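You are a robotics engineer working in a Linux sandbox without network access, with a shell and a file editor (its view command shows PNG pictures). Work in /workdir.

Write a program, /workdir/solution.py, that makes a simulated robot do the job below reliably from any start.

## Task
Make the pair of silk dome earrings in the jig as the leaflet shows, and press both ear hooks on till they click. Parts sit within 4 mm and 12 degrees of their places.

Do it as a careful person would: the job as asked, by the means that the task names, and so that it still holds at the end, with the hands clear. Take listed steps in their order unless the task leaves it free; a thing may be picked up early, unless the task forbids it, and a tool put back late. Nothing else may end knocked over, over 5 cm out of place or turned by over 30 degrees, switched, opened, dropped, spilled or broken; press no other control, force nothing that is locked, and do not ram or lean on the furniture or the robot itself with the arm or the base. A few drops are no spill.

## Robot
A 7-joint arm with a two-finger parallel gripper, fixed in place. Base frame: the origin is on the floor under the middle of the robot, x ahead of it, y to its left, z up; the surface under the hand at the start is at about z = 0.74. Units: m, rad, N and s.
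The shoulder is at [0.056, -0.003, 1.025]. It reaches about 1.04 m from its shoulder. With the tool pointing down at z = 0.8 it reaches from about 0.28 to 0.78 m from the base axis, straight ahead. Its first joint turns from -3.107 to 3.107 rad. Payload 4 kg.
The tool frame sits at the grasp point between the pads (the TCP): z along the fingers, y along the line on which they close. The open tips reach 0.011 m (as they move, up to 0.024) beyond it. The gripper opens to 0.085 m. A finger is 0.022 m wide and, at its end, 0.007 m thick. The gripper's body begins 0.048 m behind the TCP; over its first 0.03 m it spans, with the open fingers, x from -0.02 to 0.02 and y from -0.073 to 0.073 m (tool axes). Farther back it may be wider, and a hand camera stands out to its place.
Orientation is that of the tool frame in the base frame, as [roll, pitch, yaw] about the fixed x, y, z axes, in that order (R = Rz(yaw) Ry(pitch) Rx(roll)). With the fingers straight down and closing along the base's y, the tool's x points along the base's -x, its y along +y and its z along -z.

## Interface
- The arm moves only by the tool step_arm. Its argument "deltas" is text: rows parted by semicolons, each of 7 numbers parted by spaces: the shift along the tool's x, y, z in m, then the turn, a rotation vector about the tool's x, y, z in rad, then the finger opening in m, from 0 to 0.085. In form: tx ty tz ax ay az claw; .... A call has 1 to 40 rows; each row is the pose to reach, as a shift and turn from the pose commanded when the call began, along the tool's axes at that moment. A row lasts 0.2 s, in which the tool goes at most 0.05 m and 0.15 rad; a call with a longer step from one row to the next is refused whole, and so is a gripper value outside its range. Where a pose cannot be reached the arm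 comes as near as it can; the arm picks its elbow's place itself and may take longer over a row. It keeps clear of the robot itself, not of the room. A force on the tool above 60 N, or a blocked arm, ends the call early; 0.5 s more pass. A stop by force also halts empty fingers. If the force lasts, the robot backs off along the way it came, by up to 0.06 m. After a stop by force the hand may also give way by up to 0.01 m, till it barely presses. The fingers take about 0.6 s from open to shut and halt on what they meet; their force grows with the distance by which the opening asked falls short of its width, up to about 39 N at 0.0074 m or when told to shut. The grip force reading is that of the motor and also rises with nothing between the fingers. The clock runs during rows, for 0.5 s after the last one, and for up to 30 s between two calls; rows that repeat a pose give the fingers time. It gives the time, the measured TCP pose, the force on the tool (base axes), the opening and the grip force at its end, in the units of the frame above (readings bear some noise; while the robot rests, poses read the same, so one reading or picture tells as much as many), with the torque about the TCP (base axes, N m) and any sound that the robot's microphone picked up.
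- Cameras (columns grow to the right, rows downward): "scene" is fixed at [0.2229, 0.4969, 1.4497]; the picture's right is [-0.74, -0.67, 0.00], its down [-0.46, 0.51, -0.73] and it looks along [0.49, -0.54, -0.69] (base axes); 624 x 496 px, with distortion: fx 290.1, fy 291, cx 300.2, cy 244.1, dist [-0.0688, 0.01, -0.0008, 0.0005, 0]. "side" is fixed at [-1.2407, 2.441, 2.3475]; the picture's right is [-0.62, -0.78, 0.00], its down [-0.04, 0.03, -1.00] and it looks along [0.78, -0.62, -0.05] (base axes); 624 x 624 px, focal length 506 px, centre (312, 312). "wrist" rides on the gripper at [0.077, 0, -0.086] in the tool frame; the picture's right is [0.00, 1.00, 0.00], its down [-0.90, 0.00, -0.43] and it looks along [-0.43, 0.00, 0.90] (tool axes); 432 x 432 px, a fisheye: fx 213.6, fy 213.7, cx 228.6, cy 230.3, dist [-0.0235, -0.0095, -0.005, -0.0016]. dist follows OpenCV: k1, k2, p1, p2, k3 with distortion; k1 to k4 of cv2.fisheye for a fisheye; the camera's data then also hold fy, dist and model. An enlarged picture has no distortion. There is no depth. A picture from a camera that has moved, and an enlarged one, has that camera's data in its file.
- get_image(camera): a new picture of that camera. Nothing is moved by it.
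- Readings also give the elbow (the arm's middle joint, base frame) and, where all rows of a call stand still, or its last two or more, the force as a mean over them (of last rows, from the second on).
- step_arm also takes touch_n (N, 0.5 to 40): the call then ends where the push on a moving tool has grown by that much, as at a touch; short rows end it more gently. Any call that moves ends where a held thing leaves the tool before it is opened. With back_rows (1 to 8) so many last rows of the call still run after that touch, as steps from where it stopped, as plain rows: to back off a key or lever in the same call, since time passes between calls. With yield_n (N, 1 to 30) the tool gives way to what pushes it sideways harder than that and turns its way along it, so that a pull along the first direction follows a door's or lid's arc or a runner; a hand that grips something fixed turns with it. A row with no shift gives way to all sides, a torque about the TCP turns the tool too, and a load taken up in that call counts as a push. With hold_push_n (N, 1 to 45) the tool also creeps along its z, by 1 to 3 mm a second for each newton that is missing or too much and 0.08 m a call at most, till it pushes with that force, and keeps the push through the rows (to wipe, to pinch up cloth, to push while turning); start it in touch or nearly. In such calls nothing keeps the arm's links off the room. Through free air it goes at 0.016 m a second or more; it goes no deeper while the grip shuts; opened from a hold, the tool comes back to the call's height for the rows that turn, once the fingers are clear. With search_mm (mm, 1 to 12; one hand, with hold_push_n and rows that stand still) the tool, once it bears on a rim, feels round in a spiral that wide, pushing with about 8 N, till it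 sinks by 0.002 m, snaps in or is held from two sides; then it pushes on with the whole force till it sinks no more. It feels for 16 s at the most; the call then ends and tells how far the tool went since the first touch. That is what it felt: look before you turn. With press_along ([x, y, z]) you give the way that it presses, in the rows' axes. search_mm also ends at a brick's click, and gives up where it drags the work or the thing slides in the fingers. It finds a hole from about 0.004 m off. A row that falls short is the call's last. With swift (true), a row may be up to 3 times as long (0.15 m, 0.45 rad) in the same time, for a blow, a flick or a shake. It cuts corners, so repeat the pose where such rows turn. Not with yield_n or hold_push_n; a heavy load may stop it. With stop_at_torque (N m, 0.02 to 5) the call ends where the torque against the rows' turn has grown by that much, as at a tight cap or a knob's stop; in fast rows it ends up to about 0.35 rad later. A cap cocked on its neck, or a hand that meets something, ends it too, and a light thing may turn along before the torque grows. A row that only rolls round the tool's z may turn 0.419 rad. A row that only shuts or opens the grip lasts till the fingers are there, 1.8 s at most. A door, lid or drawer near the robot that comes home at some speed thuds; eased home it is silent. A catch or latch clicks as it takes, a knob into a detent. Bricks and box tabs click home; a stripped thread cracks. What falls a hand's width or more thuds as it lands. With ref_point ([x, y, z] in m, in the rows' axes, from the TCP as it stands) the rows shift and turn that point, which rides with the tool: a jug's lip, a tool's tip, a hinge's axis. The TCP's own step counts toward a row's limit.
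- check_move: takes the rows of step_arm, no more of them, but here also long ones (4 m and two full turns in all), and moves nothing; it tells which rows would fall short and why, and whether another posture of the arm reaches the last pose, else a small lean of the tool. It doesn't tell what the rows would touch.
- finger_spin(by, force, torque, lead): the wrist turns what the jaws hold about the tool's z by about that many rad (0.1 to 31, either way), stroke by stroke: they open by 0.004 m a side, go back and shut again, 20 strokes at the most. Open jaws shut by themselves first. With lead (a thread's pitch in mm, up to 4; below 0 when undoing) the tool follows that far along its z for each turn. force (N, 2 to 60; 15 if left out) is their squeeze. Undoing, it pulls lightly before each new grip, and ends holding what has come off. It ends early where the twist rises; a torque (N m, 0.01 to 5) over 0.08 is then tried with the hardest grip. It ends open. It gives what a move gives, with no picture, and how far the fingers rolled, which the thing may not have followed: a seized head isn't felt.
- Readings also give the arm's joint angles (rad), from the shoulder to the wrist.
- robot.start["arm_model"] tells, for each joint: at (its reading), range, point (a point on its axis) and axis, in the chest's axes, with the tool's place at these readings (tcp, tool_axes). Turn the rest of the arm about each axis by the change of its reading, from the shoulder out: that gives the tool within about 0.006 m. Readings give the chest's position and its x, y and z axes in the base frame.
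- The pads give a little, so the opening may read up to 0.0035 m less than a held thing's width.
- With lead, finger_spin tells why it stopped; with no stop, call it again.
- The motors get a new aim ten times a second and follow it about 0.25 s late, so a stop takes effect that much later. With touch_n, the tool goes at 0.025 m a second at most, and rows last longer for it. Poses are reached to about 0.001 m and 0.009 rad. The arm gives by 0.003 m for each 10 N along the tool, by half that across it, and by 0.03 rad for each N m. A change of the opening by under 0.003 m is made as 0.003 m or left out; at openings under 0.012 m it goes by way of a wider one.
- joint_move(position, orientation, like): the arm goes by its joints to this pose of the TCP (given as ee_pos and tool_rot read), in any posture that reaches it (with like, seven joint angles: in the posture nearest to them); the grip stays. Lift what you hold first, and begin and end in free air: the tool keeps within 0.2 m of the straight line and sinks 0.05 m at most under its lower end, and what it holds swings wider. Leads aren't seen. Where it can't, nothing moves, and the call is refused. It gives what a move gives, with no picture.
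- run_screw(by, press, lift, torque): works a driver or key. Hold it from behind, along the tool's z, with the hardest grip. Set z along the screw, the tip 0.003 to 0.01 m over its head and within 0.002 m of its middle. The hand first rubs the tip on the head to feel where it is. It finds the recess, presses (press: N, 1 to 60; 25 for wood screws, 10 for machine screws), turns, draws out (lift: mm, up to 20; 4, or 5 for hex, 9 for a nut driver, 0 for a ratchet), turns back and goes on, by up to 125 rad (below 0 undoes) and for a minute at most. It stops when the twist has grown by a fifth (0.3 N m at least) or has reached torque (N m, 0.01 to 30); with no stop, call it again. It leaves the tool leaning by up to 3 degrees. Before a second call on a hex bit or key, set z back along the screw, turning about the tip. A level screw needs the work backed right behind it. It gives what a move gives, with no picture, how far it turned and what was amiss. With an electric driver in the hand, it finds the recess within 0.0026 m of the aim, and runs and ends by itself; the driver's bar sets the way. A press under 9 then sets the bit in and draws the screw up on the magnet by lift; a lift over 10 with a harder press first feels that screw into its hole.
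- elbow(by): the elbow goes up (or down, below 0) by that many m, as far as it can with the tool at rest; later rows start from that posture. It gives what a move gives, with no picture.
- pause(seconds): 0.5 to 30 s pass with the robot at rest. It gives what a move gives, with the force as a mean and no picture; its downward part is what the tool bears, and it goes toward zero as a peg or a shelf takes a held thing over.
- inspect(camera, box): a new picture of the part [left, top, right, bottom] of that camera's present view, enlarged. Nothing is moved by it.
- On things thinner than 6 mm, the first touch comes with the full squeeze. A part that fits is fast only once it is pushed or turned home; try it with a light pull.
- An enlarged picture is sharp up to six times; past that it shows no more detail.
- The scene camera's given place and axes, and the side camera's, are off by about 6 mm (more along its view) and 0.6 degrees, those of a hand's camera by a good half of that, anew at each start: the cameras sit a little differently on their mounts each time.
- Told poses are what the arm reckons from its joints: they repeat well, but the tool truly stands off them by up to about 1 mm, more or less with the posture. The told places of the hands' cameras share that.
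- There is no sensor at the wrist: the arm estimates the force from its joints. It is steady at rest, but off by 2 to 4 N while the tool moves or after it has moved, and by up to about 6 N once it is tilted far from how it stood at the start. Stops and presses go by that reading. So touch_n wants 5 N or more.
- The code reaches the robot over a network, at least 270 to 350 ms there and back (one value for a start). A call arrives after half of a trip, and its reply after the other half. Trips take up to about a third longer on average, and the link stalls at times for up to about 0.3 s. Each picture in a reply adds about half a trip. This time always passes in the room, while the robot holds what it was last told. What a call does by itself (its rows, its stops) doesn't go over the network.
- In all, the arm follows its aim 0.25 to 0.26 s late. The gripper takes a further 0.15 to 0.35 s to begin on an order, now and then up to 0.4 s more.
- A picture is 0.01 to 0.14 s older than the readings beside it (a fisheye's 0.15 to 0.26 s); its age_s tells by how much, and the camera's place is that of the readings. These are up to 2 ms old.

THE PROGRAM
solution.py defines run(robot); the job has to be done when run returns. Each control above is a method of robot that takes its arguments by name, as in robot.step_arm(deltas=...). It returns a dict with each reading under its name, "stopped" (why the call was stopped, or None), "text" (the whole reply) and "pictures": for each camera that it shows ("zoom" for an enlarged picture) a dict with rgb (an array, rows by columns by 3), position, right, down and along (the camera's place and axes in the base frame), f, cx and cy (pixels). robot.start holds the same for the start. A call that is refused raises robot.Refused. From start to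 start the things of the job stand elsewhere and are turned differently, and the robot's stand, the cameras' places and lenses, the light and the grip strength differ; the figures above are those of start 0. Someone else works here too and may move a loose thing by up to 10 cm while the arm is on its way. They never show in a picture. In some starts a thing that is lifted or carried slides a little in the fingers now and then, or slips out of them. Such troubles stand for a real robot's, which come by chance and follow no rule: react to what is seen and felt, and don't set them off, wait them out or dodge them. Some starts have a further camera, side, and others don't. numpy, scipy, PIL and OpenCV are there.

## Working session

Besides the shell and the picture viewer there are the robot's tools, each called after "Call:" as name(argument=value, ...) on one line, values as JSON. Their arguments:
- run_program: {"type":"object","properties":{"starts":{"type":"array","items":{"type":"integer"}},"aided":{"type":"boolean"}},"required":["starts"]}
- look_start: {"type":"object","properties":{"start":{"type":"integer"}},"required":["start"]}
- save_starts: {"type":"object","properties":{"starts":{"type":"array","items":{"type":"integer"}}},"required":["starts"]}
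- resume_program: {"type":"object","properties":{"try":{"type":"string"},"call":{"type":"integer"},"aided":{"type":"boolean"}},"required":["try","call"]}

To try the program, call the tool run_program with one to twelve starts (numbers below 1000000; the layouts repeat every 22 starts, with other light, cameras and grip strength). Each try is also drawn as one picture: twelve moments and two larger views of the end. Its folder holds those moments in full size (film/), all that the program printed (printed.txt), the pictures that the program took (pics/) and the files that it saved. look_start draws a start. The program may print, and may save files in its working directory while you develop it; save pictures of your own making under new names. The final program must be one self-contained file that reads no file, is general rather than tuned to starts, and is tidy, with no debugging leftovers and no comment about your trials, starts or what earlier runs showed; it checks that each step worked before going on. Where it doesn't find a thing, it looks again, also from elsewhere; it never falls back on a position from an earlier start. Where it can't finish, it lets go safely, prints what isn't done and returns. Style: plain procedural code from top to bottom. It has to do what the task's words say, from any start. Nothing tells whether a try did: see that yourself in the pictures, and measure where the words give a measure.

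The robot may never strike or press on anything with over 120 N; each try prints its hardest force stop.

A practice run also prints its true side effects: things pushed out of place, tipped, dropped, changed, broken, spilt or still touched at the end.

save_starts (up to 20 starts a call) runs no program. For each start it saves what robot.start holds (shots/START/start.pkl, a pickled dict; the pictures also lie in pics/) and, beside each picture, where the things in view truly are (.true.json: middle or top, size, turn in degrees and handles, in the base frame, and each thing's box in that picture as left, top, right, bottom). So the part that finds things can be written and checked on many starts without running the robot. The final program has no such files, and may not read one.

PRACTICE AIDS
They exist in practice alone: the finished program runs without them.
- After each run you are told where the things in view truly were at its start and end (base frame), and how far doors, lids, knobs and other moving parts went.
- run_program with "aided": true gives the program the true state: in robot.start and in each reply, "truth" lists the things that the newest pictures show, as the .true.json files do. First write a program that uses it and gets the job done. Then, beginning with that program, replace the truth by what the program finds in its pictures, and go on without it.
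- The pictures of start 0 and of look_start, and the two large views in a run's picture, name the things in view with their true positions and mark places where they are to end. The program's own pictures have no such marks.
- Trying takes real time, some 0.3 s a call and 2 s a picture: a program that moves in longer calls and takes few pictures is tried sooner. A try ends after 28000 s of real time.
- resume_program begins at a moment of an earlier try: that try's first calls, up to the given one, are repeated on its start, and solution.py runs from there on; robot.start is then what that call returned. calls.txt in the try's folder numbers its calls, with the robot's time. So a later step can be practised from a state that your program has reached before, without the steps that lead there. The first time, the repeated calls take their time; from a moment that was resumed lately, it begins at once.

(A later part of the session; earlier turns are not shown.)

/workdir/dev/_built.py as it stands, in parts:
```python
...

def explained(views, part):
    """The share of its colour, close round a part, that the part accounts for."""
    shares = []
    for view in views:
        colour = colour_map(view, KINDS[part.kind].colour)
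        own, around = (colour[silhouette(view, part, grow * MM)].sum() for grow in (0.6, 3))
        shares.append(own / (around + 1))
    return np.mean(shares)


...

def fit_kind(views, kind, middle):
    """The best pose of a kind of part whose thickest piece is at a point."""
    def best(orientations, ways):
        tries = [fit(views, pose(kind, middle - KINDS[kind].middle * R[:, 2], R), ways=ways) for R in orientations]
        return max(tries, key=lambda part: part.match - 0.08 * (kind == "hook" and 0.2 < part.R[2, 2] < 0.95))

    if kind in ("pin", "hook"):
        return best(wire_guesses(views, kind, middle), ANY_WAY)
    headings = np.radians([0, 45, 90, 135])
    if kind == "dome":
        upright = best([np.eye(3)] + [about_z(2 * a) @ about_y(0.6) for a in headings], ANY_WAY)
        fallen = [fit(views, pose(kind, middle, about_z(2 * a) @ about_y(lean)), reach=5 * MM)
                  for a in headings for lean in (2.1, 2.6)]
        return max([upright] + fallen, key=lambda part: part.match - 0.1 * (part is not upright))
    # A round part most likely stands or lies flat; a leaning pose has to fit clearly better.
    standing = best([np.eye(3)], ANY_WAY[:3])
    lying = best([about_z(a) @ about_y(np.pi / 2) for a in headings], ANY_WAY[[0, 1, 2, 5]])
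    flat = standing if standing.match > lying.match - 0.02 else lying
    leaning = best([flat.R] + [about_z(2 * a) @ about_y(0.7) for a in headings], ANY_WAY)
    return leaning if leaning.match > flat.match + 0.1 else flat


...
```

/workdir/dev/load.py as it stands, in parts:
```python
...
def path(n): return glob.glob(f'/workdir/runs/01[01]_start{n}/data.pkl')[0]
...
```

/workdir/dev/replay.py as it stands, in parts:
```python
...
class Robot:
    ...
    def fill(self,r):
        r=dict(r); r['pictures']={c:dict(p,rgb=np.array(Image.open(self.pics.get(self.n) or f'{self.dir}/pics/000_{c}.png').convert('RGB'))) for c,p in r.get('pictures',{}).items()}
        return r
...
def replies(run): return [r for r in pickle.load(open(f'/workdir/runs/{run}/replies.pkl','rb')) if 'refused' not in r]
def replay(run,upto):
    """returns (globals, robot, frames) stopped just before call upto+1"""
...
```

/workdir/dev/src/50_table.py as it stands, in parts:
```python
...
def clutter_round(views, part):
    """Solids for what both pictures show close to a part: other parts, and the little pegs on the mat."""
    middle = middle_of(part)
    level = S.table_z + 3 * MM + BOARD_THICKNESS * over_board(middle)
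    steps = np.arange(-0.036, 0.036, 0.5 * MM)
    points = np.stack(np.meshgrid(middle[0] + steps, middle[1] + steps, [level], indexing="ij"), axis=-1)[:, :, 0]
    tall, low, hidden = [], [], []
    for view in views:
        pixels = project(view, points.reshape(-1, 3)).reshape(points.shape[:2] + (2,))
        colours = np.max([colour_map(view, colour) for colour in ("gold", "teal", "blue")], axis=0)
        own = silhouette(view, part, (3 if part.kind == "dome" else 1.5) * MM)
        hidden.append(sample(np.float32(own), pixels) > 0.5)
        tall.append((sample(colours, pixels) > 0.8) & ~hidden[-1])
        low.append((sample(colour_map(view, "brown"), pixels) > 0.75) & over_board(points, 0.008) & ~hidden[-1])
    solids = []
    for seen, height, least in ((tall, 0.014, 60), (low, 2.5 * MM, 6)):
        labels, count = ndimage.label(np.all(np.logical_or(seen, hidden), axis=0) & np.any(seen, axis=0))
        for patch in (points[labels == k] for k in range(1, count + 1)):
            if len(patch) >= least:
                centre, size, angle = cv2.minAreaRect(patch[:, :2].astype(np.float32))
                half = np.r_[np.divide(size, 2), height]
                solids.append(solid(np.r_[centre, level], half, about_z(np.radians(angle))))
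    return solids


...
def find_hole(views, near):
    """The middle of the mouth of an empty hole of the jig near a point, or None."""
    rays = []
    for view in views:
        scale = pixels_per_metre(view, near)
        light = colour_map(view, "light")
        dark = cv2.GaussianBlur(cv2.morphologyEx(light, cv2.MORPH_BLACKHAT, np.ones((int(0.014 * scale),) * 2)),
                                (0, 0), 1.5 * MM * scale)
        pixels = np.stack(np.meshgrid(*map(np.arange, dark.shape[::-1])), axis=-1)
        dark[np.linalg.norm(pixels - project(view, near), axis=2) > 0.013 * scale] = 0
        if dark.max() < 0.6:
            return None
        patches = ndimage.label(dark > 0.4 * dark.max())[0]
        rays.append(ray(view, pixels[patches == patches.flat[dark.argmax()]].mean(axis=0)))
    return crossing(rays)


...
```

```bash
cd /workdir && cat dev/pic.py && cat dev/replay.py && cat dev/wrap.py && python dev/pic.py 032_start293 2 600 319-323
```

```text
"""pic.py run cols size call... (a-b = all picture calls in the range) -> /tmp/a.png"""
import sys; sys.path.insert(0,'/workdir/dev')
from replay import picmap
from PIL import Image, ImageDraw
cols,size=int(sys.argv[2]),int(sys.argv[3]); run=sys.argv[1]; ims=[]
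for a in sys.argv[4:]:
    if '_' in a: run=a; continue
    m=picmap(run); lo,hi=(a.split('-')*2)[:2] if '-' not in a else a.split('-')
    for n in m:
        if int(lo)<=n<=int(hi):
            im=Image.open(m[n]).convert('RGB').resize((size,size),Image.LANCZOS); ImageDraw.Draw(im).text((2,2),f'{run[4:]}:{n}',fill=(255,0,255)); ims.append(im)
W=Image.new('RGB',(cols*size,-(-len(ims)//cols)*size))
for i,im in enumerate(ims): W.paste(im,(i%cols*size,i//cols*size))
W.save('/tmp/a.png')
"""Replays a recorded try offline: replay(run, upto, hook) re-executes that run's solution.py (or current src) on recorded replies."""
import pickle, glob, sys, os, io
import numpy as np
from PIL import Image
np.set_printoptions(precision=3,suppress=True,linewidth=170)
class Stop(BaseException): pass
def picmap(run):
    d=f'/workdir/runs/{run}'
    files=sorted((f for f in glob.glob(d+'/pics/*.png') if not os.path.basename(f).startswith('000')),key=lambda f:int(os.path.basename(f).split('_')[0]))
    calls=[int(l.split()[0]) for l in open(d+'/calls.txt') if l.split()[-1] in ('inspect','get_image')]
    assert len(files)>=len(calls),(len(files),len(calls))
    return dict(zip(calls,files))
class Robot:
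    replay=True
    class Refused(Exception): pass
    def __init__(self,run,upto):
        self.dir=f'/workdir/runs/{run}'; self.R=pickle.load(open(self.dir+'/replies.pkl','rb')); self.i=0; self.n=0; self.upto=upto; self.calls=[]
        self.pics=picmap(run); self.start=self.fill(self.R[0])
    def fill(self,r):
        r=dict(r); r['pictures']={c:dict(p,rgb=np.array(Image.open(self.pics.get(self.n) or f'{self.dir}/pics/000_{c}.png').convert('RGB'))) for c,p in r.get('pictures',{}).items()}
        return r
    def __getattr__(self,name):
        def g(**k):
            self.calls.append((name,k))
            if self.n>=self.upto: raise Stop()
            self.i+=1; r=self.R[self.i]
            if 'refused' in r: raise self.Refused(r['refused'])
            self.n+=1
            return self.fill(r)
        return g
def replies(run): return [r for r in pickle.load(open(f'/workdir/runs/{run}/replies.pkl','rb')) if 'refused' not in r]
def replay(run,upto):
    """returns (globals, robot, frames) stopped just before call upto+1"""
    G={}; src=open(f'/workdir/runs/{run}/solution.py').read()
    exec(compile(src,f'/workdir/runs/{run}/solution.py','exec'),G)
    G['_D'].log=io.StringIO(); rb=Robot(run,upto); frames={}
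    try: G['_run'](G['_Tap'](rb))
    except Stop as e:
        tb=e.__traceback__
        while tb: frames[tb.tb_frame.f_code.co_name]=dict(tb.tb_frame.f_locals); tb=tb.tb_next
    return G,rb,frames


# ======== development wrapper (never part of the final file) ========
import pickle as _pk, traceback as _tb, time as _time, functools as _ft
_D = SimpleNamespace(depth=0, n=0, t=0.0, truth={}, replies=[], log=None, setbacks=[])
def _log(*a):
    if _D.log: print(f"[{_D.n:4d} {_D.t:6.1f}] " + "  " * _D.depth + " ".join(str(x) for x in a), file=_D.log, flush=True)
def _mm(v): return "(" + ",".join(f"{1000*x:.1f}" for x in v) + ")"
_NAMES = dict(jig="jig", pin="pin", dome="dome", spacer="spacer", bead="bead", hook="hook")
def _vs_truth(part):
    ts = [t for t in _D.truth.values() if part.kind in t["name"]]
    if not ts: return ""
    c = placed(KINDS[part.kind].height / 2 * UP + (np.array([0.0015, 0, 0]) if part.kind == "hook" else 0), part)
    t = min(ts, key=lambda t: np.linalg.norm(c - t["centre"]))
    return f" err{_mm(c - t['centre'])} Ttilt{t['tilt']} Tyaw{t['yaw']}"
def _fmt(x):
    if isinstance(x, SimpleNamespace):
        d = vars(x)
        if "hole" in d: return f"st{x.hole}[{len(x.parts)}]"
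        if "back" in d and "held" not in d:
            return f"pinch p{_mm(x.p)} lean{np.degrees(angle_between(x.R[:,2],-UP)):.0f} side{np.degrees(lean_and_side(x.R)[1]):.0f} open{1000*x.opening:.0f} cost{x.cost:.2f}"
        if "back" in d:
            return (f"grasp p{_mm(x.p)} lean{np.degrees(angle_between(x.R[:,2],-UP)):.0f} side{np.degrees(lean_and_side(x.R)[1]):.0f} "
                    f"held{_mm(x.held.c)} slant{np.degrees(np.arctan2(x.held.R[0,2],-x.held.R[2,2])):.0f} cost{x.cost:.2f}")
        if "short" in d: return f"plan side{np.degrees(lean_and_side(x.R)[1]):.0f} lean{np.degrees(angle_between(x.R[:,2],-UP)):.0f} short{1000*x.short:.0f}"
        if d.get("kind"):
            return (f"{x.kind}{_mm(x.c)} tilt{np.degrees(angle_between(x.R[:,2],UP)):.1f} ax{np.degrees(heading(x.R[:,2])):.0f} x{np.degrees(heading(x.R[:,0])):.0f}"
                    + (f" m{x.match:.2f}" if "match" in d else "") + _vs_truth(x))
        if "colour" in d: return f"{x.colour}{_mm(x.c)}"
        if "rgb" in d: return "view"
        return "ns"
    if isinstance(x, np.ndarray): return _mm(x) if x.shape == (3,) else "M"
    if isinstance(x, (list, tuple)): return f"[{len(x)}]"
    if isinstance(x, float): return f"{x:.4f}"
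    if callable(x): return "fn"
    return str(x)
def _heldtxt():
    h = S.held
    if h is None: return "none"
    return f"{_mm(h.c)} slant{np.degrees(np.arctan2(h.R[0,2],-h.R[2,2])):.1f} m{getattr(h,'match',0):.2f} w{1000*S.width:.1f} room {_fmt(in_room(h))}"
_EXTRA = dict(pinch_up=lambda a: f"w{1000*S.width:.1f}", look_in_hand=lambda a: _heldtxt(), take_hold=lambda a: _heldtxt(), measure_grip=lambda a: _heldtxt(),
              locate_jig=lambda a: _fmt(S.jig), survey=lambda a: " ".join(_fmt(t) if not t.kind else t.kind + _mm(t.c) for t in S.loose),
              calibrate=lambda a: f"{np.round(1000*S.mount_error,1)} table {S.table_z:.4f} off {_mm(S.reading_error)} mount {_mm(S.mount_p)} cast {np.round(S.cast,2)}",
              get_bearings=lambda a: f"board {_mm(S.board.c)} leaflet {_mm(S.leaflet.c) if S.leaflet else None}",
              measure_pin=lambda a: _fmt(a[0].parts[0]), look_at=lambda a: f"table {S.table_z:.4f} clutter {len(S.clutter)}",
              review=lambda a: _fmt(a[0].parts[-1]) + f" rise {1000*rise_of(a[0]):.1f}" if a[0].parts else "empty")
def _traced(name, quiet=False):
    f = globals().get(name)
    if f is None: return
    @_ft.wraps(f)
    def g(*a, **k):
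        head = name + "(" + ", ".join(_fmt(x) for x in a) + ")"
        if not quiet: _log(head)
        _D.depth += 1; t0 = _time.process_time()
        try:
            r = f(*a, **k)
        except Exception as e:
            _D.depth -= 1
            if not getattr(e, "logged", 0):
                e.logged = 1; _log(f"!! {name}: {type(e).__name__} {e}"); _D.setbacks.append(f"{_D.n}:{e}")
            raise
        _D.depth -= 1
        cpu = _time.process_time() - t0
        try: more = _EXTRA[name](a) if name in _EXTRA else ""
        except Exception as e: more = f"<{e}>"
        if quiet or r is not None or more:
            _log(("" if quiet else "=> ") + (head if quiet else name), "->", _fmt(r), more, f"cpu{cpu:.1f}" if cpu > 1 else "")
        return r
    globals()[name] = g
for _n in ("get_bearings survey find calibrate locate_jig ready_jig take_hold let_go set_down lay_out fetch sight_seat put_on review press_home back_off "
           "nudge work_loose pinch_up").split(): _traced(_n)
for _n in "look_at plan_pinch plan_grasp look_in_hand measure_pin seen_on_pin solve_mount find_hole measure_grip push_down".split(): _traced(_n, True)
class _Cap(BaseException): pass
_MAXCALLS, _MAXSET = 900, 5
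class _Tap:
    def __init__(self, robot): self.robot = robot; self.start = robot.start; self.Refused = robot.Refused; self.see(robot.start)
    def see(self, r):
        _D.t = r.get("time", _D.t)
        if r.get("truth"): _D.truth = {i: t for i, t in enumerate(r["truth"])}
        _D.replies.append({k: ({c: {a: b for a, b in p.items() if a != "rgb"} for c, p in v.items()} if k == "pictures" else v) for k, v in r.items()})
    def __getattr__(self, n):
        f = getattr(self.robot, n)
        def g(**k):
            if _D.n >= _MAXCALLS or len(_D.setbacks) > _MAXSET: raise _Cap()
            try: r = f(**k)
            except self.Refused as e:
                _D.replies.append({"refused": str(e)}); _log("REFUSED", n, e); raise
            _D.n += 1; self.see(r)
            odd = [l for l in r["text"].splitlines() if l.split(":")[0] not in ("time", "ee_pos", "tool_rot", "force", "moment", "grip_width", "grip_force", "joint angles", "elbow", "chest position", "chest axes")]
            if n not in ("inspect", "get_image") and (r["stopped"] or len(k) > 1 and n == "step_arm" or any("sound" in l or "hear" in l for l in odd)):
                _log("*", n, {a: b for a, b in k.items() if a != "deltas"}, _mm(r["ee_pos"]), "F", r["force"], f"w{1000*r['grip_width']:.1f}", "|".join(odd)[:300])
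            return r
        return g
_run = run
def run(robot):
    _D.log = _D.log or open("log.txt", "w")
    try:
        _run(_Tap(robot))
    except _Cap:
        print("CAPPED")
    except Exception:
        print(_tb.format_exc()[-900:]); _log(_tb.format_exc())
    finally:
        _pk.dump(_D.replies, open("replies.pkl", "wb"))
        print(f"t={_D.t:.0f} calls={_D.n} cpu={_time.process_time():.0f}", [len(s.parts) for s in S.stations], "; ".join(_D.setbacks)[:600])
```

View /tmp/a.png

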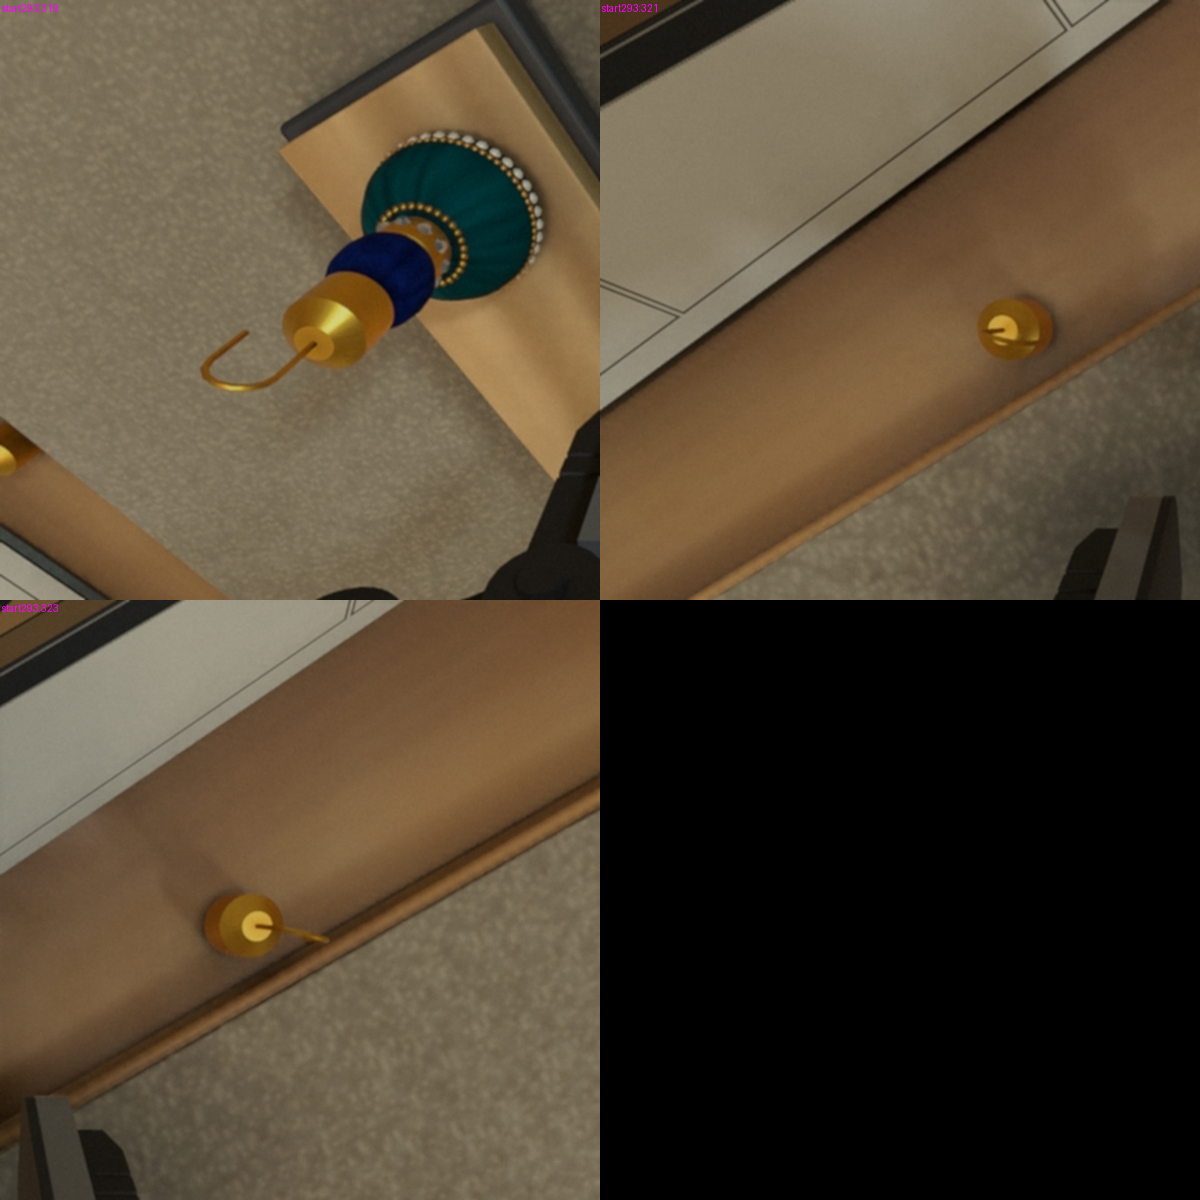

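```bash
cd /workdir && cat dev/src/70_*.py
```

```text
# ---------------------------------------------------------------- choosing a grasp

def near_solids(point, but=None):
    """The ground, followed by the other obstacles that the hand could touch while it works at a point."""
    solids = obstacles(but)
    height = solids[:, 2] + np.linalg.norm(solids[:, 3:6], axis=1) + solids[:, 15] - point[2]
    near = distances(point[None], solids)[:, 0] < np.where(height > 0.02, 0.35, 0.11)
    near[:len(ground())] = True
    return solids[near]


def open_width(kind):
    return KINDS[kind].grip.width + FINGER_GAP * (2 if kind == "jig" else 1)


def finger_sweep(shut, wide):
    return np.vstack([hand_spheres(shut), hand_spheres(wide)])


def grasp_orientations(part, slants):
    """(cost, part, slant, tool orientation) for closing across a part's axis, with the hand at a slant to it."""
    options = []
    for own in [part] + [reversed_part(part)] * (part.kind in REVERSIBLE):
        base, spins = with_axis(own.R[:, 2]), [(spin, 0) for spin in np.radians(np.arange(0, 360, 15))]
        if part.kind == "jig":
            base, spins = own.R, [(0, 0), (np.pi, 0)]
        elif part.kind == "hook" and own.R[2, 2] > 0.9:
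            base, spins = own.R, [(HOOK_FLAT * (2 * k + 1 + off), abs(off)) for k in range(8) for off in (0, 0.6, -0.6)]
        for spin, unease in spins:
            for slant in np.radians(slants):
                R = base @ hand(spin, slant)
                lean, roll = angle_between(R[:, 2], -UP), abs(R[2, 1])
                if lean < 0.82:
                    cost = unease + lean + 2 * roll + 0.8 * (slant < 0) + 0.12 * effort(part.c, R)
                    options.append((cost, own, slant, R))
    return sorted(options, key=lambda option: option[0])


def reach_in(part, slant, R, offset, least_depth, spheres, solids):
    """The deepest free grasp with the part `offset` from the middle of the pads, or None."""
    hold, tip = KINDS[part.kind].grip, tip_reach(KINDS[part.kind].grip.width)
    depth = hold.depth * (np.cos(slant) if part.kind == "hook" and abs(slant) < 1.15 else 1)
    for _ in range(4):
        p = placed(hold.height * UP, part) - R @ [offset, 0, tip - depth]
        room = clearance(p, R, spheres, solids)
        if room > MM:
            break
        depth -= (1.1 * MM - room) / -R[2, 2]
        if depth < least_depth:
            return None
    else:
        return None
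    held = in_tool(part, p, R)
    load = placed_spheres(held)
    if part.kind == "hook" and any(abs(x) < 0.0125 and abs(y) > 0.0058 and z < tip + MM
                                   for x, y, z in placed(HOOK_WIRE, held)):
        return None
    back = max(0.022, 0.008 + np.max(tip - load[:, 2] + load[:, 3]))
    way = [p - d * R[:, 2] for d in np.arange(0.003, back, 0.004)] + [p + 0.015 * UP, p + 0.03 * UP]
    if not all(reachable(q, R, 0.5) for q in (p, way[-3], way[-1])):
        return None
    if min(clearance(q, R, spheres, solids) for q in way) < 0.8 * MM:
        return None
    others = solids[len(ground()):]
    beside = clearance(p, R, spheres, others) if len(others) else 1
    shallow = 250 * max(min(hold.depth, 0.0045) - depth, 0) + 500 * max(0.0018 - depth, 0)
    off_centre = 40 * abs(offset) + 400 * max(abs(offset) - 0.0075, 0)
    cost = shallow + off_centre + 120 * max(0.005 - beside, 0) + 0.5 * (not reachable(p, R))
    return SimpleNamespace(part=part, p=p, R=R, held=held, back=back, cost=cost, opening=open_width(part.kind))


def plan_grasp(part, slants, further_cost=lambda grasp: 0, least_depth=1.8 * MM):
    """The best grasp of a part, or None. `further_cost` rates a grasp for what follows; None rules it out."""
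    spheres = finger_sweep(KINDS[part.kind].grip.width, open_width(part.kind))
    solids, best = near_solids(middle_of(part), part), None
    for cost, own, slant, R in grasp_orientations(part, slants):
        if best is not None and cost > best.cost:
            break
        if not reachable(middle_of(part) - 0.02 * R[:, 2], R, 1):
            continue
        grasps = [reach_in(own, slant, R, offset * MM, least_depth, spheres, solids)
                  for offset in (0, 4, -4, 6, -6, 7.5, -7.5, 9, -9)]
        grasp = min(filter(None, grasps), key=lambda grasp: grasp.cost, default=None)
        if grasp is not None and (best is None or cost + grasp.cost < best.cost):
            more = further_cost(grasp)
            if more is not None and (best is None or cost + grasp.cost + more < best.cost):
                grasp.cost += cost + more
                best = grasp
    return best


def plan_pinch(part):
    """A rough hold, from any side, on a part that lies too close to something for a proper grasp; or None."""
    shape, middle = KINDS[part.kind], middle_of(part)
    surface = np.vstack(shape.outlines[0][1] + [HOOK_WIRE] * (part.kind == "hook") + [rings((0, 4.4))])
    points, solids, best = placed(surface, part) - middle, near_solids(middle, part), None
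    outwards = np.cross(unit(middle * [1, 1, 0]), UP)
    for lean, side in product(np.arange(-0.2, 0.65, 0.1), np.radians(np.arange(0, 360, 10))):
        R = turn(lean * outwards) @ hand(side)
        skew = np.sin(2 * angle_between(R[:, 1], part.R[:, 2])) ** 2
        unease, local = skew + abs(lean) + 0.12 * effort(middle, R), points @ R
        if not reachable(middle - 0.02 * R[:, 2], R, 1):
            continue
        for depth, offset in MM * np.array(list(product((5, 3.5, 2, 0.5), (0, 3, -3, 6, -6, 8, -8)))):
            between = local[np.abs(local[:, 0] - offset) < 0.012, 1]
            width = np.ptp(between)
            cost = unease + 40 * abs(offset) - 150 * depth + 8 * width
            if best is not None and cost >= best.cost:
                continue
            p = middle + R @ [offset, between.min() + width / 2, depth - tip_reach(width)]
            spheres = finger_sweep(min(width, shape.grip.width), width + FINGER_GAP)
            way = [p - d * R[:, 2] for d in (0, 0.005, 0.012, 0.025)] + [p + 0.03 * UP]
            if all(clearance(q, R, spheres, solids) > MM and reachable(q, R, 0.5) for q in way):
                best = SimpleNamespace(part=part, p=p, R=R, back=0.025, cost=cost, opening=width + FINGER_GAP)
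    return best


# ---------------------------------------------------------------- taking, holding and setting down

def held_view():
    """An enlarged picture of the held part, placed in the tool frame."""
    height = KINDS[S.held.kind].height
    view = close_view(placed(height / 2 * UP, in_room(S.held)), 0.016 + height / 2)
    view.position, view.axes = S.mount_p, S.mount_R
    return view


def held_shape():
    """The shape of the held part; a soft one is squeezed to the width of the grip."""
    shape, across = SimpleNamespace(**vars(KINDS[S.held.kind])), S.held.R[1]
    squash = min(S.width / shape.grip.width, 1) - 1 if S.held.kind in ("dome", "bead") else 0

    def squeezed(points):
        return points + squash * np.outer(points @ across, across)

    shape.outlines = [(colour, [squeezed(piece) for piece in pieces]) for colour, pieces in shape.outlines]
    shape.wire = None if shape.wire is None else squeezed(shape.wire)
    return shape


def lose_hold():
    kind, S.held = S.held.kind, None
    raise Setback(f"the {kind} slipped out")


def measure_grip():
    """Measures where along the pads a part has been gripped, and how a hook has rolled."""
    view, shape, held = held_view(), held_shape(), S.held
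    ways, rolls = [[0.004, 0, 0, 0, 0, 0], [0, 0.002, 0, 0, 0, 0], [0, 0, 0, 0, 0.01, 0]], [0]
    if held.kind == "hook":
        ways, rolls = ways + [np.r_[0, 0, 0, 0.5 * held.R[:, 2]]], [0, 0.4, -0.4]
    tries = [fit([view], pose(held.kind, held.c, held.R @ about_z(roll)), shape, 2 * MM, ways) for roll in rolls]
    S.held = max(tries, key=lambda part: part.match)
    if S.held.match < 0.25 or filled([view], S.held) < 0.35:
        kind, S.held = held.kind, None
        set_fingers(open_width(kind))
        raise Setback(f"the {kind} is not seen in the fingers")


def look_in_hand():
    """Checks that the held part is still there and notes if it has slid; returns how far."""
    view, shape, before = held_view(), held_shape(), S.held
    # One picture cannot tell depth, so the part is taken to have slid the way its weight pulls it.
    visible = unit(np.cross([0, 1, 0], middle_of(before) - camera_pose(view)[0]))
    down = S.R[2] * [1, 0, 1]
    along = unit(visible + 8 * down * (down @ visible))
    ways = np.array([np.r_[0.01 * along, 0, 0, 0], [0, 0.002, 0, 0, 0, 0],
                     [0, 0, 0, 0, 0.02 if before.kind in REVERSIBLE else 0.3, 0]])
    held = fit([view], before, shape, 1.5 * MM, 0.1 * ways)
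    slid = max((fit([view], before, shape, reach, ways) for reach in (2.5 * MM, 7 * MM)), key=lambda part: part.match)
    if slid.match > held.match + 0.06:
        held = slid
    if filled([view], held) < 0.35 and (before.kind == "dome" or S.width < S.held_width - 0.002):
        lose_hold()
    if held.match < 0.25:
        raise Setback(f"the {before.kind} sits badly in the fingers")
    S.held = held
    return np.linalg.norm(held.c - before.c)


def check_hold(reply):
    """Raises a setback if what was held is gone. Returns whether the move was cut short by a mere slide."""
    alarm = "left the" in str(reply["stopped"])
    if S.held is None or not alarm and S.width > S.held_width - 0.003:
        return False
    set_fingers(S.opening)
    if S.width < KINDS[S.held.kind].grip.width - 0.0045 and S.held.kind != "dome":
        lose_hold()
    if S.held.kind != "jig":
        look_in_hand()
    S.held_width = S.width
    return alarm


def reach_down(p, R, kind):
    """Lowers the open fingers round a part, gently and in two stages, so that the second corrects the first."""
    for goal in (p - 0.007 * R[:, 2], p):
        if glide(goal, R, step=3 * MM, rest=1, touch_n=7)["stopped"]:
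            short = (p - S.p) @ R[:, 2]
            tips = [S.p + S.R @ [0, side * (S.width / 2 + 0.0035), tip_reach(S.width) + 0.005] for side in (1, -1)]
            glide(S.p - MM * R[:, 2], rest=1)
            if short > 1.5 * MM:
                S.bumps += [solid(tip, [0.004, 0.002, 0.004], S.R) for tip in tips]
                raise Setback(f"the fingers met something beside the {kind}")


def surround(grasp):
    """Puts the open fingers round a part, after a last look at it from just above; returns the part as seen."""
    part, R = grasp.part, grasp.R
    set_fingers(grasp.opening)
    travel(grasp.p - grasp.back * R[:, 2], R, rest=3)
    view = close_view(middle_of(part), 0.09 if part.kind == "jig" else 0.03)
    seen = fit([view], part, ways=np.c_[0.005 * R.T[:2], np.zeros((2, 3))])
    if seen.match < 0.3 or np.linalg.norm(seen.c - part.c) > 0.004:
        raise Setback(f"the {part.kind} is no longer where it was")
    p = grasp.p + seen.c - part.c
    glide(p - (grasp.back - 0.003) * R[:, 2], R)
    reach_down(p, R, part.kind)
    return seen


def note_hold(part, held):
    S.held, S.held_width = held, S.width
    S.loose = [thing for thing in S.loose if not same_thing(part, thing)]
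    S.clutter, S.bumps = [], []


def take_hold(grasp):
    """Closes the fingers on a part, across its axis."""
    part = surround(grasp)
    hold = KINDS[part.kind].grip
    set_fingers(hold.squeeze)
    if S.width > hold.width + 0.001:
        set_fingers(hold.squeeze)
    if not -(0.012 if part.kind == "dome" else 0.003) < S.width - hold.width < 0.003:
        set_fingers(grasp.opening)
        raise Setback(f"the fingers did not close on the {part.kind}")
    # Closing puts the part midway between the pads and its axis parallel to them.
    held = in_tool(part, S.p, S.R)
    square = shortest_turn(held.R[:, 2], held.R[:, 2] * [1, 0, 1])
    note_hold(part, moved(held, np.r_[0, -placed(hold.height * UP, held)[1], 0, square], hold.height))


def pinch_up(grasp):
    """Lifts a part in a rough hold, which serves only to set it down elsewhere."""
    part = surround(grasp)
    squeeze = min(KINDS[part.kind].grip.squeeze, max(grasp.opening - FINGER_GAP - 0.007, 0))
    for _ in range(2):
        set_fingers(squeeze)
    if S.width < squeeze + MM:
        set_fingers(grasp.opening)
        raise Setback(f"the fingers did not close on the {part.kind}")
    note_hold(part, in_tool(part, S.p, S.R))
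    check_hold(glide(S.p + 0.03 * UP, step=0.01))


def comes_away(p, R, resting):
    """Lifts a gripped part from a pose and tells by the load whether it leaves the board behind."""
    for height in (0.006, 0.014):
        check_hold(glide(p + height * UP, R, step=3 * MM, rest=3))
        if S.force[2] < resting - 4.5:
            return False
    return True


def work_loose(p, R, resting):
    """Twists a part that is jammed on one of the board's pegs to and fro under a light pull, till it comes off."""
    kind, centre = S.held.kind, p + R @ middle_of(S.held)
    twists = [about_z(0.45 * np.sin(phase)) for phase in np.linspace(0, 8 * np.pi, 80)]
    for _ in range(4):
        check_hold(follow([(centre + 0.007 * UP + twist @ (p - centre), twist @ R) for twist in twists]))
        if comes_away(p, R, resting):
            raise Setback(f"the {kind} was jammed and has to be gripped anew")
    glide(p, R, step=3 * MM)
    let_go(0.04)
    raise Setback(f"the {kind} is jammed on the board")


def pick_up(grasp):
    """Grips a thing and lifts it."""
    take_hold(grasp)
    if grasp.part.kind == "jig":
        S.jig = None
    else:
        measure_grip()
        before = S.p, S.R, S.force[2]
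        if not comes_away(*before) and over_board(middle_of(grasp.part)):
            work_loose(*before)
    check_hold(glide(S.p + 0.02 * UP, step=0.01))


def let_go(rise):
    """Opens the fingers a little and lifts them clear."""
    width, S.held = max(KINDS[S.held.kind].grip.width, S.width), None
    set_fingers(width + RELEASE_GAP)
    glide(S.p + rise * UP, step=0.015)


def free_spots(half):
    """Places on the table in front of the board with room round them, the handiest first."""
    solids = obstacles()[1:]
    spots = [np.r_[(S.board.c + S.board.R @ [-BOARD_HALF[0] - gap, left, 0])[:2], S.table_z]
             for gap in (0.07, 0.085, 0.1) for left in np.arange(-0.36, 0.37, 0.02)]
    room = balls(np.array([(0, y, 0.01) for y in np.linspace(-half, half, 7)]), 0)
    spots = [spot for spot in spots if spot[0] > 0.37 and clearance(spot, S.board.R, room, solids) > 0.062]
    return sorted(spots, key=lambda spot: abs(spot[1]) + 2 * abs(spot[0] - 0.43))


def touching_down(spot, R):
    """The tool position at which the held thing, with its middle over a spot, comes to rest on the ground."""
    p = spot + 0.1 * UP - R @ middle_of(S.held)
    return p - clearance(p, R, moving_spheres(), ground()[:1]) * UP


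def set_down(spot, R):
    """Sets the held thing down on a spot, by touch; returns where it then is."""
    p = touching_down(spot, R)
    travel(p + 0.015 * UP, R)
    check_hold(glide(p - 0.004 * UP, R, step=2 * MM, touch_n=14 if S.held.kind == "jig" else 6))
    thing = in_room(S.held)
    let_go(0.04)
    return thing


def lay_out(handy=lambda part: True):
    """Sets the held thing down on a free spot of the table, if possible so that it lies handily.

    A fallen dome is set down so upright that it drops onto its rim, or else, as a first stage, aslant.
    """
    held, spheres, solids, options = S.held, moving_spheres(), obstacles(), []
    tips = np.radians(np.arange(-120, 121, 5)) if held.kind == "dome" else [0]
    orientations = [about_z(angle) @ S.R @ about_y(tip) for angle in np.radians(np.arange(0, 360, 30)) for tip in tips]
    for spot in free_spots(0.055 if held.kind == "jig" else 0.02)[:12:4]:
        for R in (R for R in orientations if R[2, 2] < -0.35):
            p = touching_down(spot, R)
            if reachable(p, R, 0.5) and clearance(p + 0.002 * UP, R, spheres, solids) > 0:
                part = pose(held.kind, p + R @ held.c, R @ held.R)
                sideways = abs(unit(spot[:2]) @ part.R[:2, 2])
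                tilt = angle_between(part.R[:, 2], UP)
                unease = 4 * min(tilt, 1 + abs(tilt - DOME_ASLANT)) + 100 * height_above_ground(part)
                options.append((sideways + unease + 0.1 * effort(p, R) + flat_distance(spot, S.p), spot, R, part))
    if not options:
        raise Setback("there is no free spot")
    options.sort(key=lambda option: option[0])
    _, spot, R, _ = next((option for option in options[:10] if handy(option[3])), options[0])
    thing = set_down(spot, R)
    if thing.kind == "jig":
        S.jig = thing
    else:
        S.loose.append(thing)


def nudge(part):
    """Rolls a part that cannot be gripped a little way towards free room, under the shut finger tips."""
    middle, spheres, solids = middle_of(part), hand_spheres(0), near_solids(middle_of(part), part)
    own, walls = placed_spheres(part), solids[1 + over_board(middle):]
    thick = own[np.linalg.norm(own[:, :3] - middle, axis=1) < 0.012]
    top = np.r_[middle[:2], np.max(thick[:, 2] + thick[:, 3]) - 2 * MM]
    angles = np.radians([90, -90] if abs(part.R[2, 2]) < 0.5 else np.arange(0, 360, 30)) + heading(part.R[:, 2])
    for angle in sorted(angles, key=lambda angle: -clearance(0.008 * about_z(angle)[:, 0], np.eye(3), thick, walls)):
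        way = about_z(angle)[:, 0]
        for overlap in MM * np.array([10, 8, 6, 4.5, 3, 2]):
            for side, half in ((0, 0.011), (np.pi, 0.011), (np.pi / 2, 0.007), (-np.pi / 2, 0.007)):
                p, R = top + (half - overlap) * way + tip_reach(0) * UP, hand(angle + side)
                ends = (p, p + 1.6 * overlap * way)
                if all(reachable(q, R, 0.5) and clearance(q, R, spheres, solids) > 0 for q in ends):
                    set_fingers(0)
                    travel(p + 0.015 * UP, R, rest=2)
                    glide(p, R, step=2 * MM, rest=1, touch_n=10)
                    follow(line(ends[0], R, ends[1], R, 3 * MM) + [(ends[1] + 0.004 * way + 0.03 * UP, R)])
                    return
    raise Setback(f"the {part.kind} cannot be reached")
```

```bash
cd /workdir && cat dev/src/80_*.py
```

```text
# ---------------------------------------------------------------- the jig

def jig_stands_well():
    """Whether the jig is level, within easy reach, and borne up under both holes."""
    feet = placed(np.array([(x, y, 0) for x in (-0.052, 0.052) for y in (-0.014, 0.014)]), S.jig)
    borne = over_board(feet).all() or not over_board(feet, -0.018).any()
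    return borne and S.jig.R[2, 2] > np.cos(0.04) and 0.36 < np.linalg.norm(S.jig.c[:2]) < 0.67


def ready_jig():
    """Finds the jig; if it leans on the board's edge or hangs over it, sets it flat on the table."""
    locate_jig()
    if jig_stands_well():
        return
    for thing in list(S.loose):
        if thing.kind in (None, "pin") and flat_distance(thing.c, S.jig.c) < 0.1 and any(thing is t for t in S.loose):
            look_at(thing)
    S.clutter = []
    grasp = plan_grasp(S.jig, (0, 15, -15, 25, -25))
    if grasp is None:
        raise Setback("the jig cannot be gripped")
    left = np.clip(S.jig.c[1], -0.1, 0.1)
    pick_up(grasp)
    spot = min(free_spots(0.055), key=lambda spot: abs(spot[1] - left) + 2 * abs(spot[0] - 0.42), default=None)
    if spot is None:
        raise Setback("there is no room for the jig")
    ends = [S.board.R @ about_z(side) @ S.held.R.T for side in (np.pi / 2, -np.pi / 2)]
    S.jig = set_down(spot, min(ends, key=lambda R: effort(spot, R)))
    locate_jig()
    if not jig_stands_well():
        raise Setback("the jig does not stand level")


# ---------------------------------------------------------------- building an earring

def seat_of(station, kind):
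    """The axis on which a part goes on, the point where its foot enters, and the point where that ends up."""
    if kind == "pin":
        mouth = placed(HOLES[station.hole], S.jig)
        return S.jig.R[:, 2], mouth, mouth - HOLE_DEPTH * S.jig.R[:, 2]
    pin = station.parts[0]
    return pin.R[:, 2], placed(KINDS["pin"].height * UP, pin), placed(KINDS[kind].seat * UP, pin)


def plan_placing(held, station, reserve):
    """The best tool orientation for putting a held part on, and how far short of its seat the hand must stop.

    With `reserve`, the plan leaves room for the part to sit a little differently in the fingers.
    """
    axis, entry, seat = seat_of(station, held.kind)
    width = KINDS[held.kind].grip.width
    spheres, solids, best = finger_sweep(width, width + RELEASE_GAP), near_solids(seat), None
    slack, margin = (0, MM) if reserve else (0.8, -0.5 * MM)
    for spin in np.radians(np.arange(0, 360, 15)):
        R = with_axis(axis) @ about_z(spin) @ held.R.T
        p = seat - R @ held.c
        if not (reachable(p, R, slack) and reachable(p + 0.09 * axis, R, slack)):
            continue
        q = joints_for(p, R)
        cost = 0.1 * effort(p, R) + 0.15 * abs(q[6]) + 0.3 * abs(q[4]) + 0.5 * (not reachable(p, R))
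        for short in np.arange(0, np.linalg.norm(entry - seat) - (0.033 if held.kind == "dome" else 0.0045), MM):
            if best is not None and cost + 30 * short > best.cost:
                break
            if all(clearance(p + (short + up) * axis, R, spheres, solids) > margin for up in (0, 0.006, 0.015, 0.03)):
                best = SimpleNamespace(R=R, short=short, cost=cost + 30 * short)
                break
    return best


def grasp_for(part, station):
    """A grasp from which a part can be put on, or None."""
    def placing_cost(grasp):
        plan = plan_placing(grasp.held, station, reserve=True)
        return None if plan is None else plan.cost

    standing = abs(part.R[2, 2]) > 0.9
    return plan_grasp(part, (0, 15, 22, 30, 45, 50, 57, 65, -15, -30), placing_cost, -MM if standing else 1.8 * MM)


def righting_cost(grasp):
    """How badly a grasp serves for righting a dome that lies aslant; the hand leans farthest camera up."""
    slant = np.arctan2(grasp.held.R[0, 2], -grasp.held.R[2, 2])
    return 5 * abs(slant - 0.2) if grasp.part.kind == "dome" and grasp.part.R[2, 2] > -0.95 else 0


def lift_somehow(part):
    """Lifts a part that lies badly, so that it can be laid out afresh; returns whether there was a way to."""
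    slants = range(-165, 181, 15)
    grasp = plan_grasp(part, slants, righting_cost)
    pinch = plan_pinch(part) if grasp is None and part.kind != "dome" else None
    if pinch is not None:
        pinch_up(pinch)
    elif grasp := grasp or plan_grasp(part, slants, righting_cost, -1.5 * MM):
        pick_up(grasp)
    return S.held is not None


def fetch(kind, station):
    """Picks up a part of a kind so that it can be put on; one that lies badly is first laid out afresh."""
    for _ in range(5):
        part = find(kind)
        grasp = grasp_for(part, station)
        if grasp is not None:
            pick_up(grasp)
            return
        if lift_somehow(part):
            lay_out(lambda laid: kind == "dome" or grasp_for(laid, station))
        else:
            nudge(part)
    raise Setback(f"the {kind} cannot be gripped the right way")


def measure_pin(station, views):
    """Fits the free end of a pin and lets its parts go along; returns whether it was seen."""
    pin, top = station.parts[0], KINDS[station.parts[-1].kind]
    shape = SimpleNamespace(**vars(KINDS["pin"]))
    shape.middle = shape.height
    if len(station.parts) > 1:
        shape.outlines = [("gold", [shaft(max(top.seat + top.height, 0.034) / MM)])]
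    ways = np.diag([0.01, 0.01, 0.004, 0.05, 0.05, 0])[:5]
    seen = max((fit(views, pin, shape, reach, ways) for reach in (2.5 * MM, 8 * MM)), key=lambda part: part.match)
    if seen.match < 0.35:
        return False
    carry_along(station.parts, pin, seen)
    return True


def sight_seat(station, R):
    """Measures the hole or the pin's tip with the hand turned as it will be for putting the part on."""
    axis, entry, _ = seat_of(station, S.held.kind)
    upright = handy_orientations(entry, lean_and_side(S.R)[1])
    views = stereo_views(entry - 0.012 * axis * bool(station.parts), 0.026, 0.15, 0.55, [R] + upright)
    if station.parts:
        return measure_pin(station, views)
    mouth = find_hole(views, entry)
    if mouth is not None:
        update_jig(fit(views, pose("jig", S.jig.c + mouth - entry, S.jig.R), reach=MM, ways=0.1 * ANY_WAY[:3]))
    return mouth is not None


def mouth_of(part):
    """The point of a part that meets the pin's tip first, or of a pin that meets the jig's hole."""
    return placed(DOME_CAP * UP, part) if part.kind == "dome" else part.c


def line_up(point, axis, R):
    """Brings the held part's mouth just over a point, with its axis along the given one."""
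    for _ in range(3):
        R = turn(shortest_turn(R @ S.held.R[:, 2], axis)) @ R
        travel(point + 0.013 * axis - R @ S.held.c, R, rest=2)
        if look_in_hand() < MM:
            break
    for height in (0.008, 0.0055, 0.0035, 0.0025):
        check_hold(glide(S.p + point + height * axis - mouth_of(in_room(S.held)), step=3 * MM, rest=1))
        if height < 0.008 and np.linalg.norm(np.cross(mouth_of(in_room(S.held)) - point, axis)) < 0.5 * MM:
            break


def put_on(station):
    """Threads the held part on its pin, or stands a pin in its hole, and lets go."""
    kind = S.held.kind
    for offset in MM * np.array([(0, 0), (0, 0), (-1.2, 0), (1.2, 0), (0, 1.2), (0, -1.2)]):
        plan = plan_placing(S.held, station, reserve=False)
        if plan is None:
            raise Setback(f"the {kind} is not held so that it can be put on")
        if not sight_seat(station, plan.R):
            raise Setback(f"the place for the {kind} is not to be seen")
        axis, entry, seat = seat_of(station, kind)
        aside = offset[0] * unit(np.cross(plan.R[:, 1], -axis)) + offset[1] * plan.R[:, 1]
        line_up(entry + aside, axis, plan.R)
        goal = seat + aside + (plan.short or -0.5 * MM) * axis
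        reply = glide(S.p + goal - in_room(S.held).c, step=2 * MM, rest=1, touch_n=12 if kind == "pin" else 7)
        check_hold(reply)
        if (entry - mouth_of(in_room(S.held))) @ axis > (0.012 if kind == "dome" else 0.004):
            let_go(placed(HOLES[station.hole], S.jig)[2] + 0.095 - (S.p + tip_reach(S.width) * S.R[:, 2])[2])
            return
        check_hold(glide(S.p + (0.015 + (entry - in_room(S.held).c) @ axis) * axis, step=0.006))
    raise Setback(f"the {kind} does not go on")


def add_part(station):
    fetch(ORDER[len(station.parts)], station)
    clicks, station.highest = S.clicks, len(station.parts)
    try:
        put_on(station)
    finally:
        station.doubt, station.clicked = True, S.clicks > clicks


def seen_on_pin(views, station, kind):
    """The pose of a part of a kind that the pictures show on a station's pin (a pin: in the hole), or None."""
    axis, entry, seat = seat_of(station, kind)
    shape = SimpleNamespace(**vars(KINDS[kind]))
    shape.outlines = [(shape.colour, shape.outlines[0][1])]
    ways = np.diag([0.005, 0.005, 0.01, 0.1, 0.1, kind == "hook"])
    spins = np.radians(np.arange(0, 360, 30 if kind == "hook" else 360))
    rises = [0.0015] if kind == "hook" else np.arange(0, np.linalg.norm(entry - seat), 0.005)
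    part = max((fit(views, pose(kind, seat + rise * axis, with_axis(axis) @ about_z(spin)), shape, ways=ways)
                for rise in rises for spin in spins), key=lambda part: part.match * filled(views, part))
    centred = np.linalg.norm(np.cross(mouth_of(part) - seat, axis)) < 0.005
    centred &= angle_between(part.R[:, 2], axis) < (0.6 if kind == "dome" else 0.25)
    return part if centred and part.match > 0.35 and filled(views, part) > 0.6 else None


def top_part(views, station):
    """The highest part that the pictures show at a station, or None."""
    for kind in ORDER[:min(station.highest, len(station.parts)) + 1][::-1]:
        part = seen_on_pin(views, station, kind)
        if part is not None:
            return part
    return None


def review(station):
    """Looks at a station, from a second side if something is amiss, and brings the list of its parts up to date."""
    for again in (False, True):
        target = placed(HOLES[station.hole], S.jig) + (0.045 if station.highest > 2 else 0.022) * UP
        part = top_part(stereo_views(target, 0.038, 0.16, 0.55, aside=1.5 * again), station)
        level = -1 if part is None else ORDER.index(part.kind)
        if again or level == station.highest:
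            break
        if level + 1 < len(station.parts) or part is None:
            locate_jig()
    station.parts = station.parts[:level] + [part] if part else []
    station.doubt = False
    if level == 1 and rise_of(station) > 0.028:  # the dome only perches on the pin's tip
        S.loose.append(station.parts.pop())
    elif level < station.highest:
        station.highest = max(level, 0)
        raise Setback(f"the {ORDER[level + 1]} is not in its place")


def rise_of(station):
    """How far the top part stands above its seat."""
    top = station.parts[-1]
    axis, _, seat = seat_of(station, top.kind)
    return (top.c - seat) @ axis


def wire_error(station):
    """The turn that would make a hook's wire point along the jig, the same way for both earrings."""
    return wrap(heading(S.jig.R[:, 0] * S.wire_way) - heading(station.parts[-1].R[:, 0]))


def push_down(axis, force):
    """Pushes the held part along an axis in short strokes, each put straight again, till it clicks or resists."""
    start, clicks, pushed = S.p, S.clicks, 0.0
    resting = np.array(glide(rest=2)["force"])
    while pushed < 0.04:
        aside = start - S.p - ((start - S.p) @ axis) * axis
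        reply = glide(S.p + aside - 0.003 * axis, step=MM, rest=2)
        pushed += 0.003
        if S.clicks > clicks or reply["stopped"] or (reply["force"] - resting) @ axis > force:
            break
    give = pushed - (start - S.p) @ axis
    glide(S.p + (give - MM) * axis, step=2 * MM, rest=1)
    return S.clicks > clicks


def press_home(station):
    """Grips the top part from above and pushes it down; a hook is first turned, and pushed until it clicks."""
    part = station.parts[-1]
    axis, hook = part.R[:, 2], part.kind == "hook"
    spin = turn(axis * wire_error(station)) if hook else np.eye(3)
    grasp = plan_grasp(part, [0], lambda grasp: 0 if reachable(grasp.p, spin @ grasp.R, 0.5) else None)
    grasp = grasp or plan_grasp(part, [0])
    if grasp is None:
        raise Setback(f"the {part.kind} cannot be gripped to be pressed")
    while not reachable(grasp.p, spin @ grasp.R, 0.5):
        spin = turn(0.8 * turn_vector(spin))
    try:
        take_hold(grasp)
        centre = middle_of(in_room(S.held))
        glide(centre + spin @ (S.p - centre), spin @ S.R, rest=1)
        if not station.clicked:
            station.clicked = push_down(axis, 32 if hook else 5) and hook
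    finally:
        station.doubt = True
        if S.held is not None:
            let_go(0.05)


def next_job(station):
    """The stage that a station is at, and what has to be done there; nothing if the earring is finished."""
    count = len(station.parts)
    if station.doubt:
        return 0, review
    if count < len(ORDER):
        return (count - 0.5, press_home) if count and rise_of(station) > 2.5 * MM else (count, add_part)
    if not station.clicked or abs(wire_error(station)) > np.radians(5):
        return count, press_home
    return np.inf, None


# ---------------------------------------------------------------- the whole job

def back_off():
    """Lifts the hand clear after a setback, and sets down what it still holds."""
    check_hold(glide(within_reach(S.p + 0.05 * UP, S.R), step=0.015))
    if S.held is not None:
        lay_out()
    set_fingers(0.085)


def failure(step, *arguments):
    """Runs a step and returns what went wrong, or None."""
    try:
        step(*arguments)
    except (Setback, S.robot.Refused) as setback:
        return str(setback)
    except (ValueError, cv2.error):
        return "a picture could not be made out"
    return None


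def attempt(step, *arguments):
    """Runs a step; after a setback, frees the hand, takes stock of the table and returns what went wrong."""
    reason = failure(step, *arguments)
    if reason and S.board is not None:
        for _ in range(3):
            if not failure(back_off):
                break
        if S.wire_way is not None:
            failure(locate_jig)
        failure(survey)
    return reason


def run(robot):
    vars(S).update(robot=robot, reading_error=np.zeros(3), opening=0.085, held=None, clicks=0, calibrated=False,
                   table_z=0.74, cast=np.zeros(2), board=None, leaflet=None, jig=None, wire_way=None,
                   loose=[], stands=[], clutter=[], bumps=[])
    S.stations = [SimpleNamespace(hole=hole, parts=[], highest=0, doubt=False, clicked=False, tries={}, reason=None)
                  for hole in (0, 1)]
    note(robot.start)
    measure_arm(robot.start)
    measure_camera(robot.start)

    # A jig that cannot be set level is used as it lies.
    for step, needed in ((get_bearings, True), (calibrate, True), (ready_jig, False), (locate_jig, True)):
        for _ in range(5):
            reason = attempt(step)
            if not reason:
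                break
        if reason and needed:
            print(f"Not done: neither earring is begun, because {reason}.")
            return
    S.wire_way = -1 if S.jig.R[1, 0] > 0 else 1

    # The earring that is behind comes first, so that both go through the leaflet's steps together.
    while waiting := [station for station in S.stations
                      if next_job(station)[1] and station.tries.get(len(station.parts), 0) < 14]:
        station = min(waiting, key=lambda station: next_job(station)[0])
        station.tries[len(station.parts)] = station.tries.get(len(station.parts), 0) + 1
        station.reason = attempt(next_job(station)[1], station) or station.reason

    attempt(view_from_above, 0)
    for station in S.stations:
        if next_job(station)[1]:
            step = ORDER[len(station.parts)] if len(station.parts) < len(ORDER) else "hook's click"
            print(f"Not done: earring {station.hole + 1} still lacks the {step} ({station.reason}).")
```

```bash
cd /workdir && cat > /tmp/t1.py <<'E'
import sys; sys.path.insert(0,'/workdir/dev')
from replay import *
import cv2
G,rb,fr=replay('032_start293',322)
import numpy as np
views=fr['stereo_views']['views']
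r=rb.fill(replies('032_start293')[323]) 
rb.n=323; r=rb.fill(replies('032_start293')[323]); G['note'](r)
views.append(G['as_view'](r['pictures']['zoom']))
near=fr['look_at']['near']
cores=[G['core'](v,'gold',near) for v in views]
mid=G['crossing']([G['ray'](v,p) for v,p in zip(views,cores)]); print(mid)
ims=[]
for k in ('pin','spacer','hook'):
    p=G['fit_kind'](views,k,mid); print(G['_fmt'](p),'expl',G['explained'](views,p),'h',G['height_above_ground'](p))
p=G['fit'](views,G['pose']('hook',np.array([.8171,-.141,.7392]),G['about_z'](np.radians(-135))));print(G['_fmt'](p),G['explained'](views,p),G['height_above_ground'](p))
for v in views:
    ims.append(np.hstack([G['colour_map'](v,'gold'),G['colour_map'](v,'wire')]))
cv2.imwrite('/tmp/a.png',255*np.vstack(ims))
print(G['S'].cast)
E
python /tmp/t1.py
```

```text
Traceback (most recent call last):
  File "/tmp/t1.py", line 7, in <module>
    r=rb.fill(replies('032_start293')[323])
  File "/workdir/dev/replay.py", line 20, in fill
    r=dict(r); r['pictures']={c:dict(p,rgb=np.array(Image.open(self.pics.get(self.n) or f'{self.dir}/pics/000_{c}.png').convert('RGB'))) for c,p in r.get('pictures',{}).items()}
                                                    ~~~~~~~~~~^^^^^^^^^^^^^^^^^^^^^^^^^^^^^^^^^^^^^^^^^^^^^^^^^^^^^^^^^
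FileNotFoundError: [Errno 2] No such file or directory: '/workdir/runs/032_start293/pics/000_zoom.png'
```

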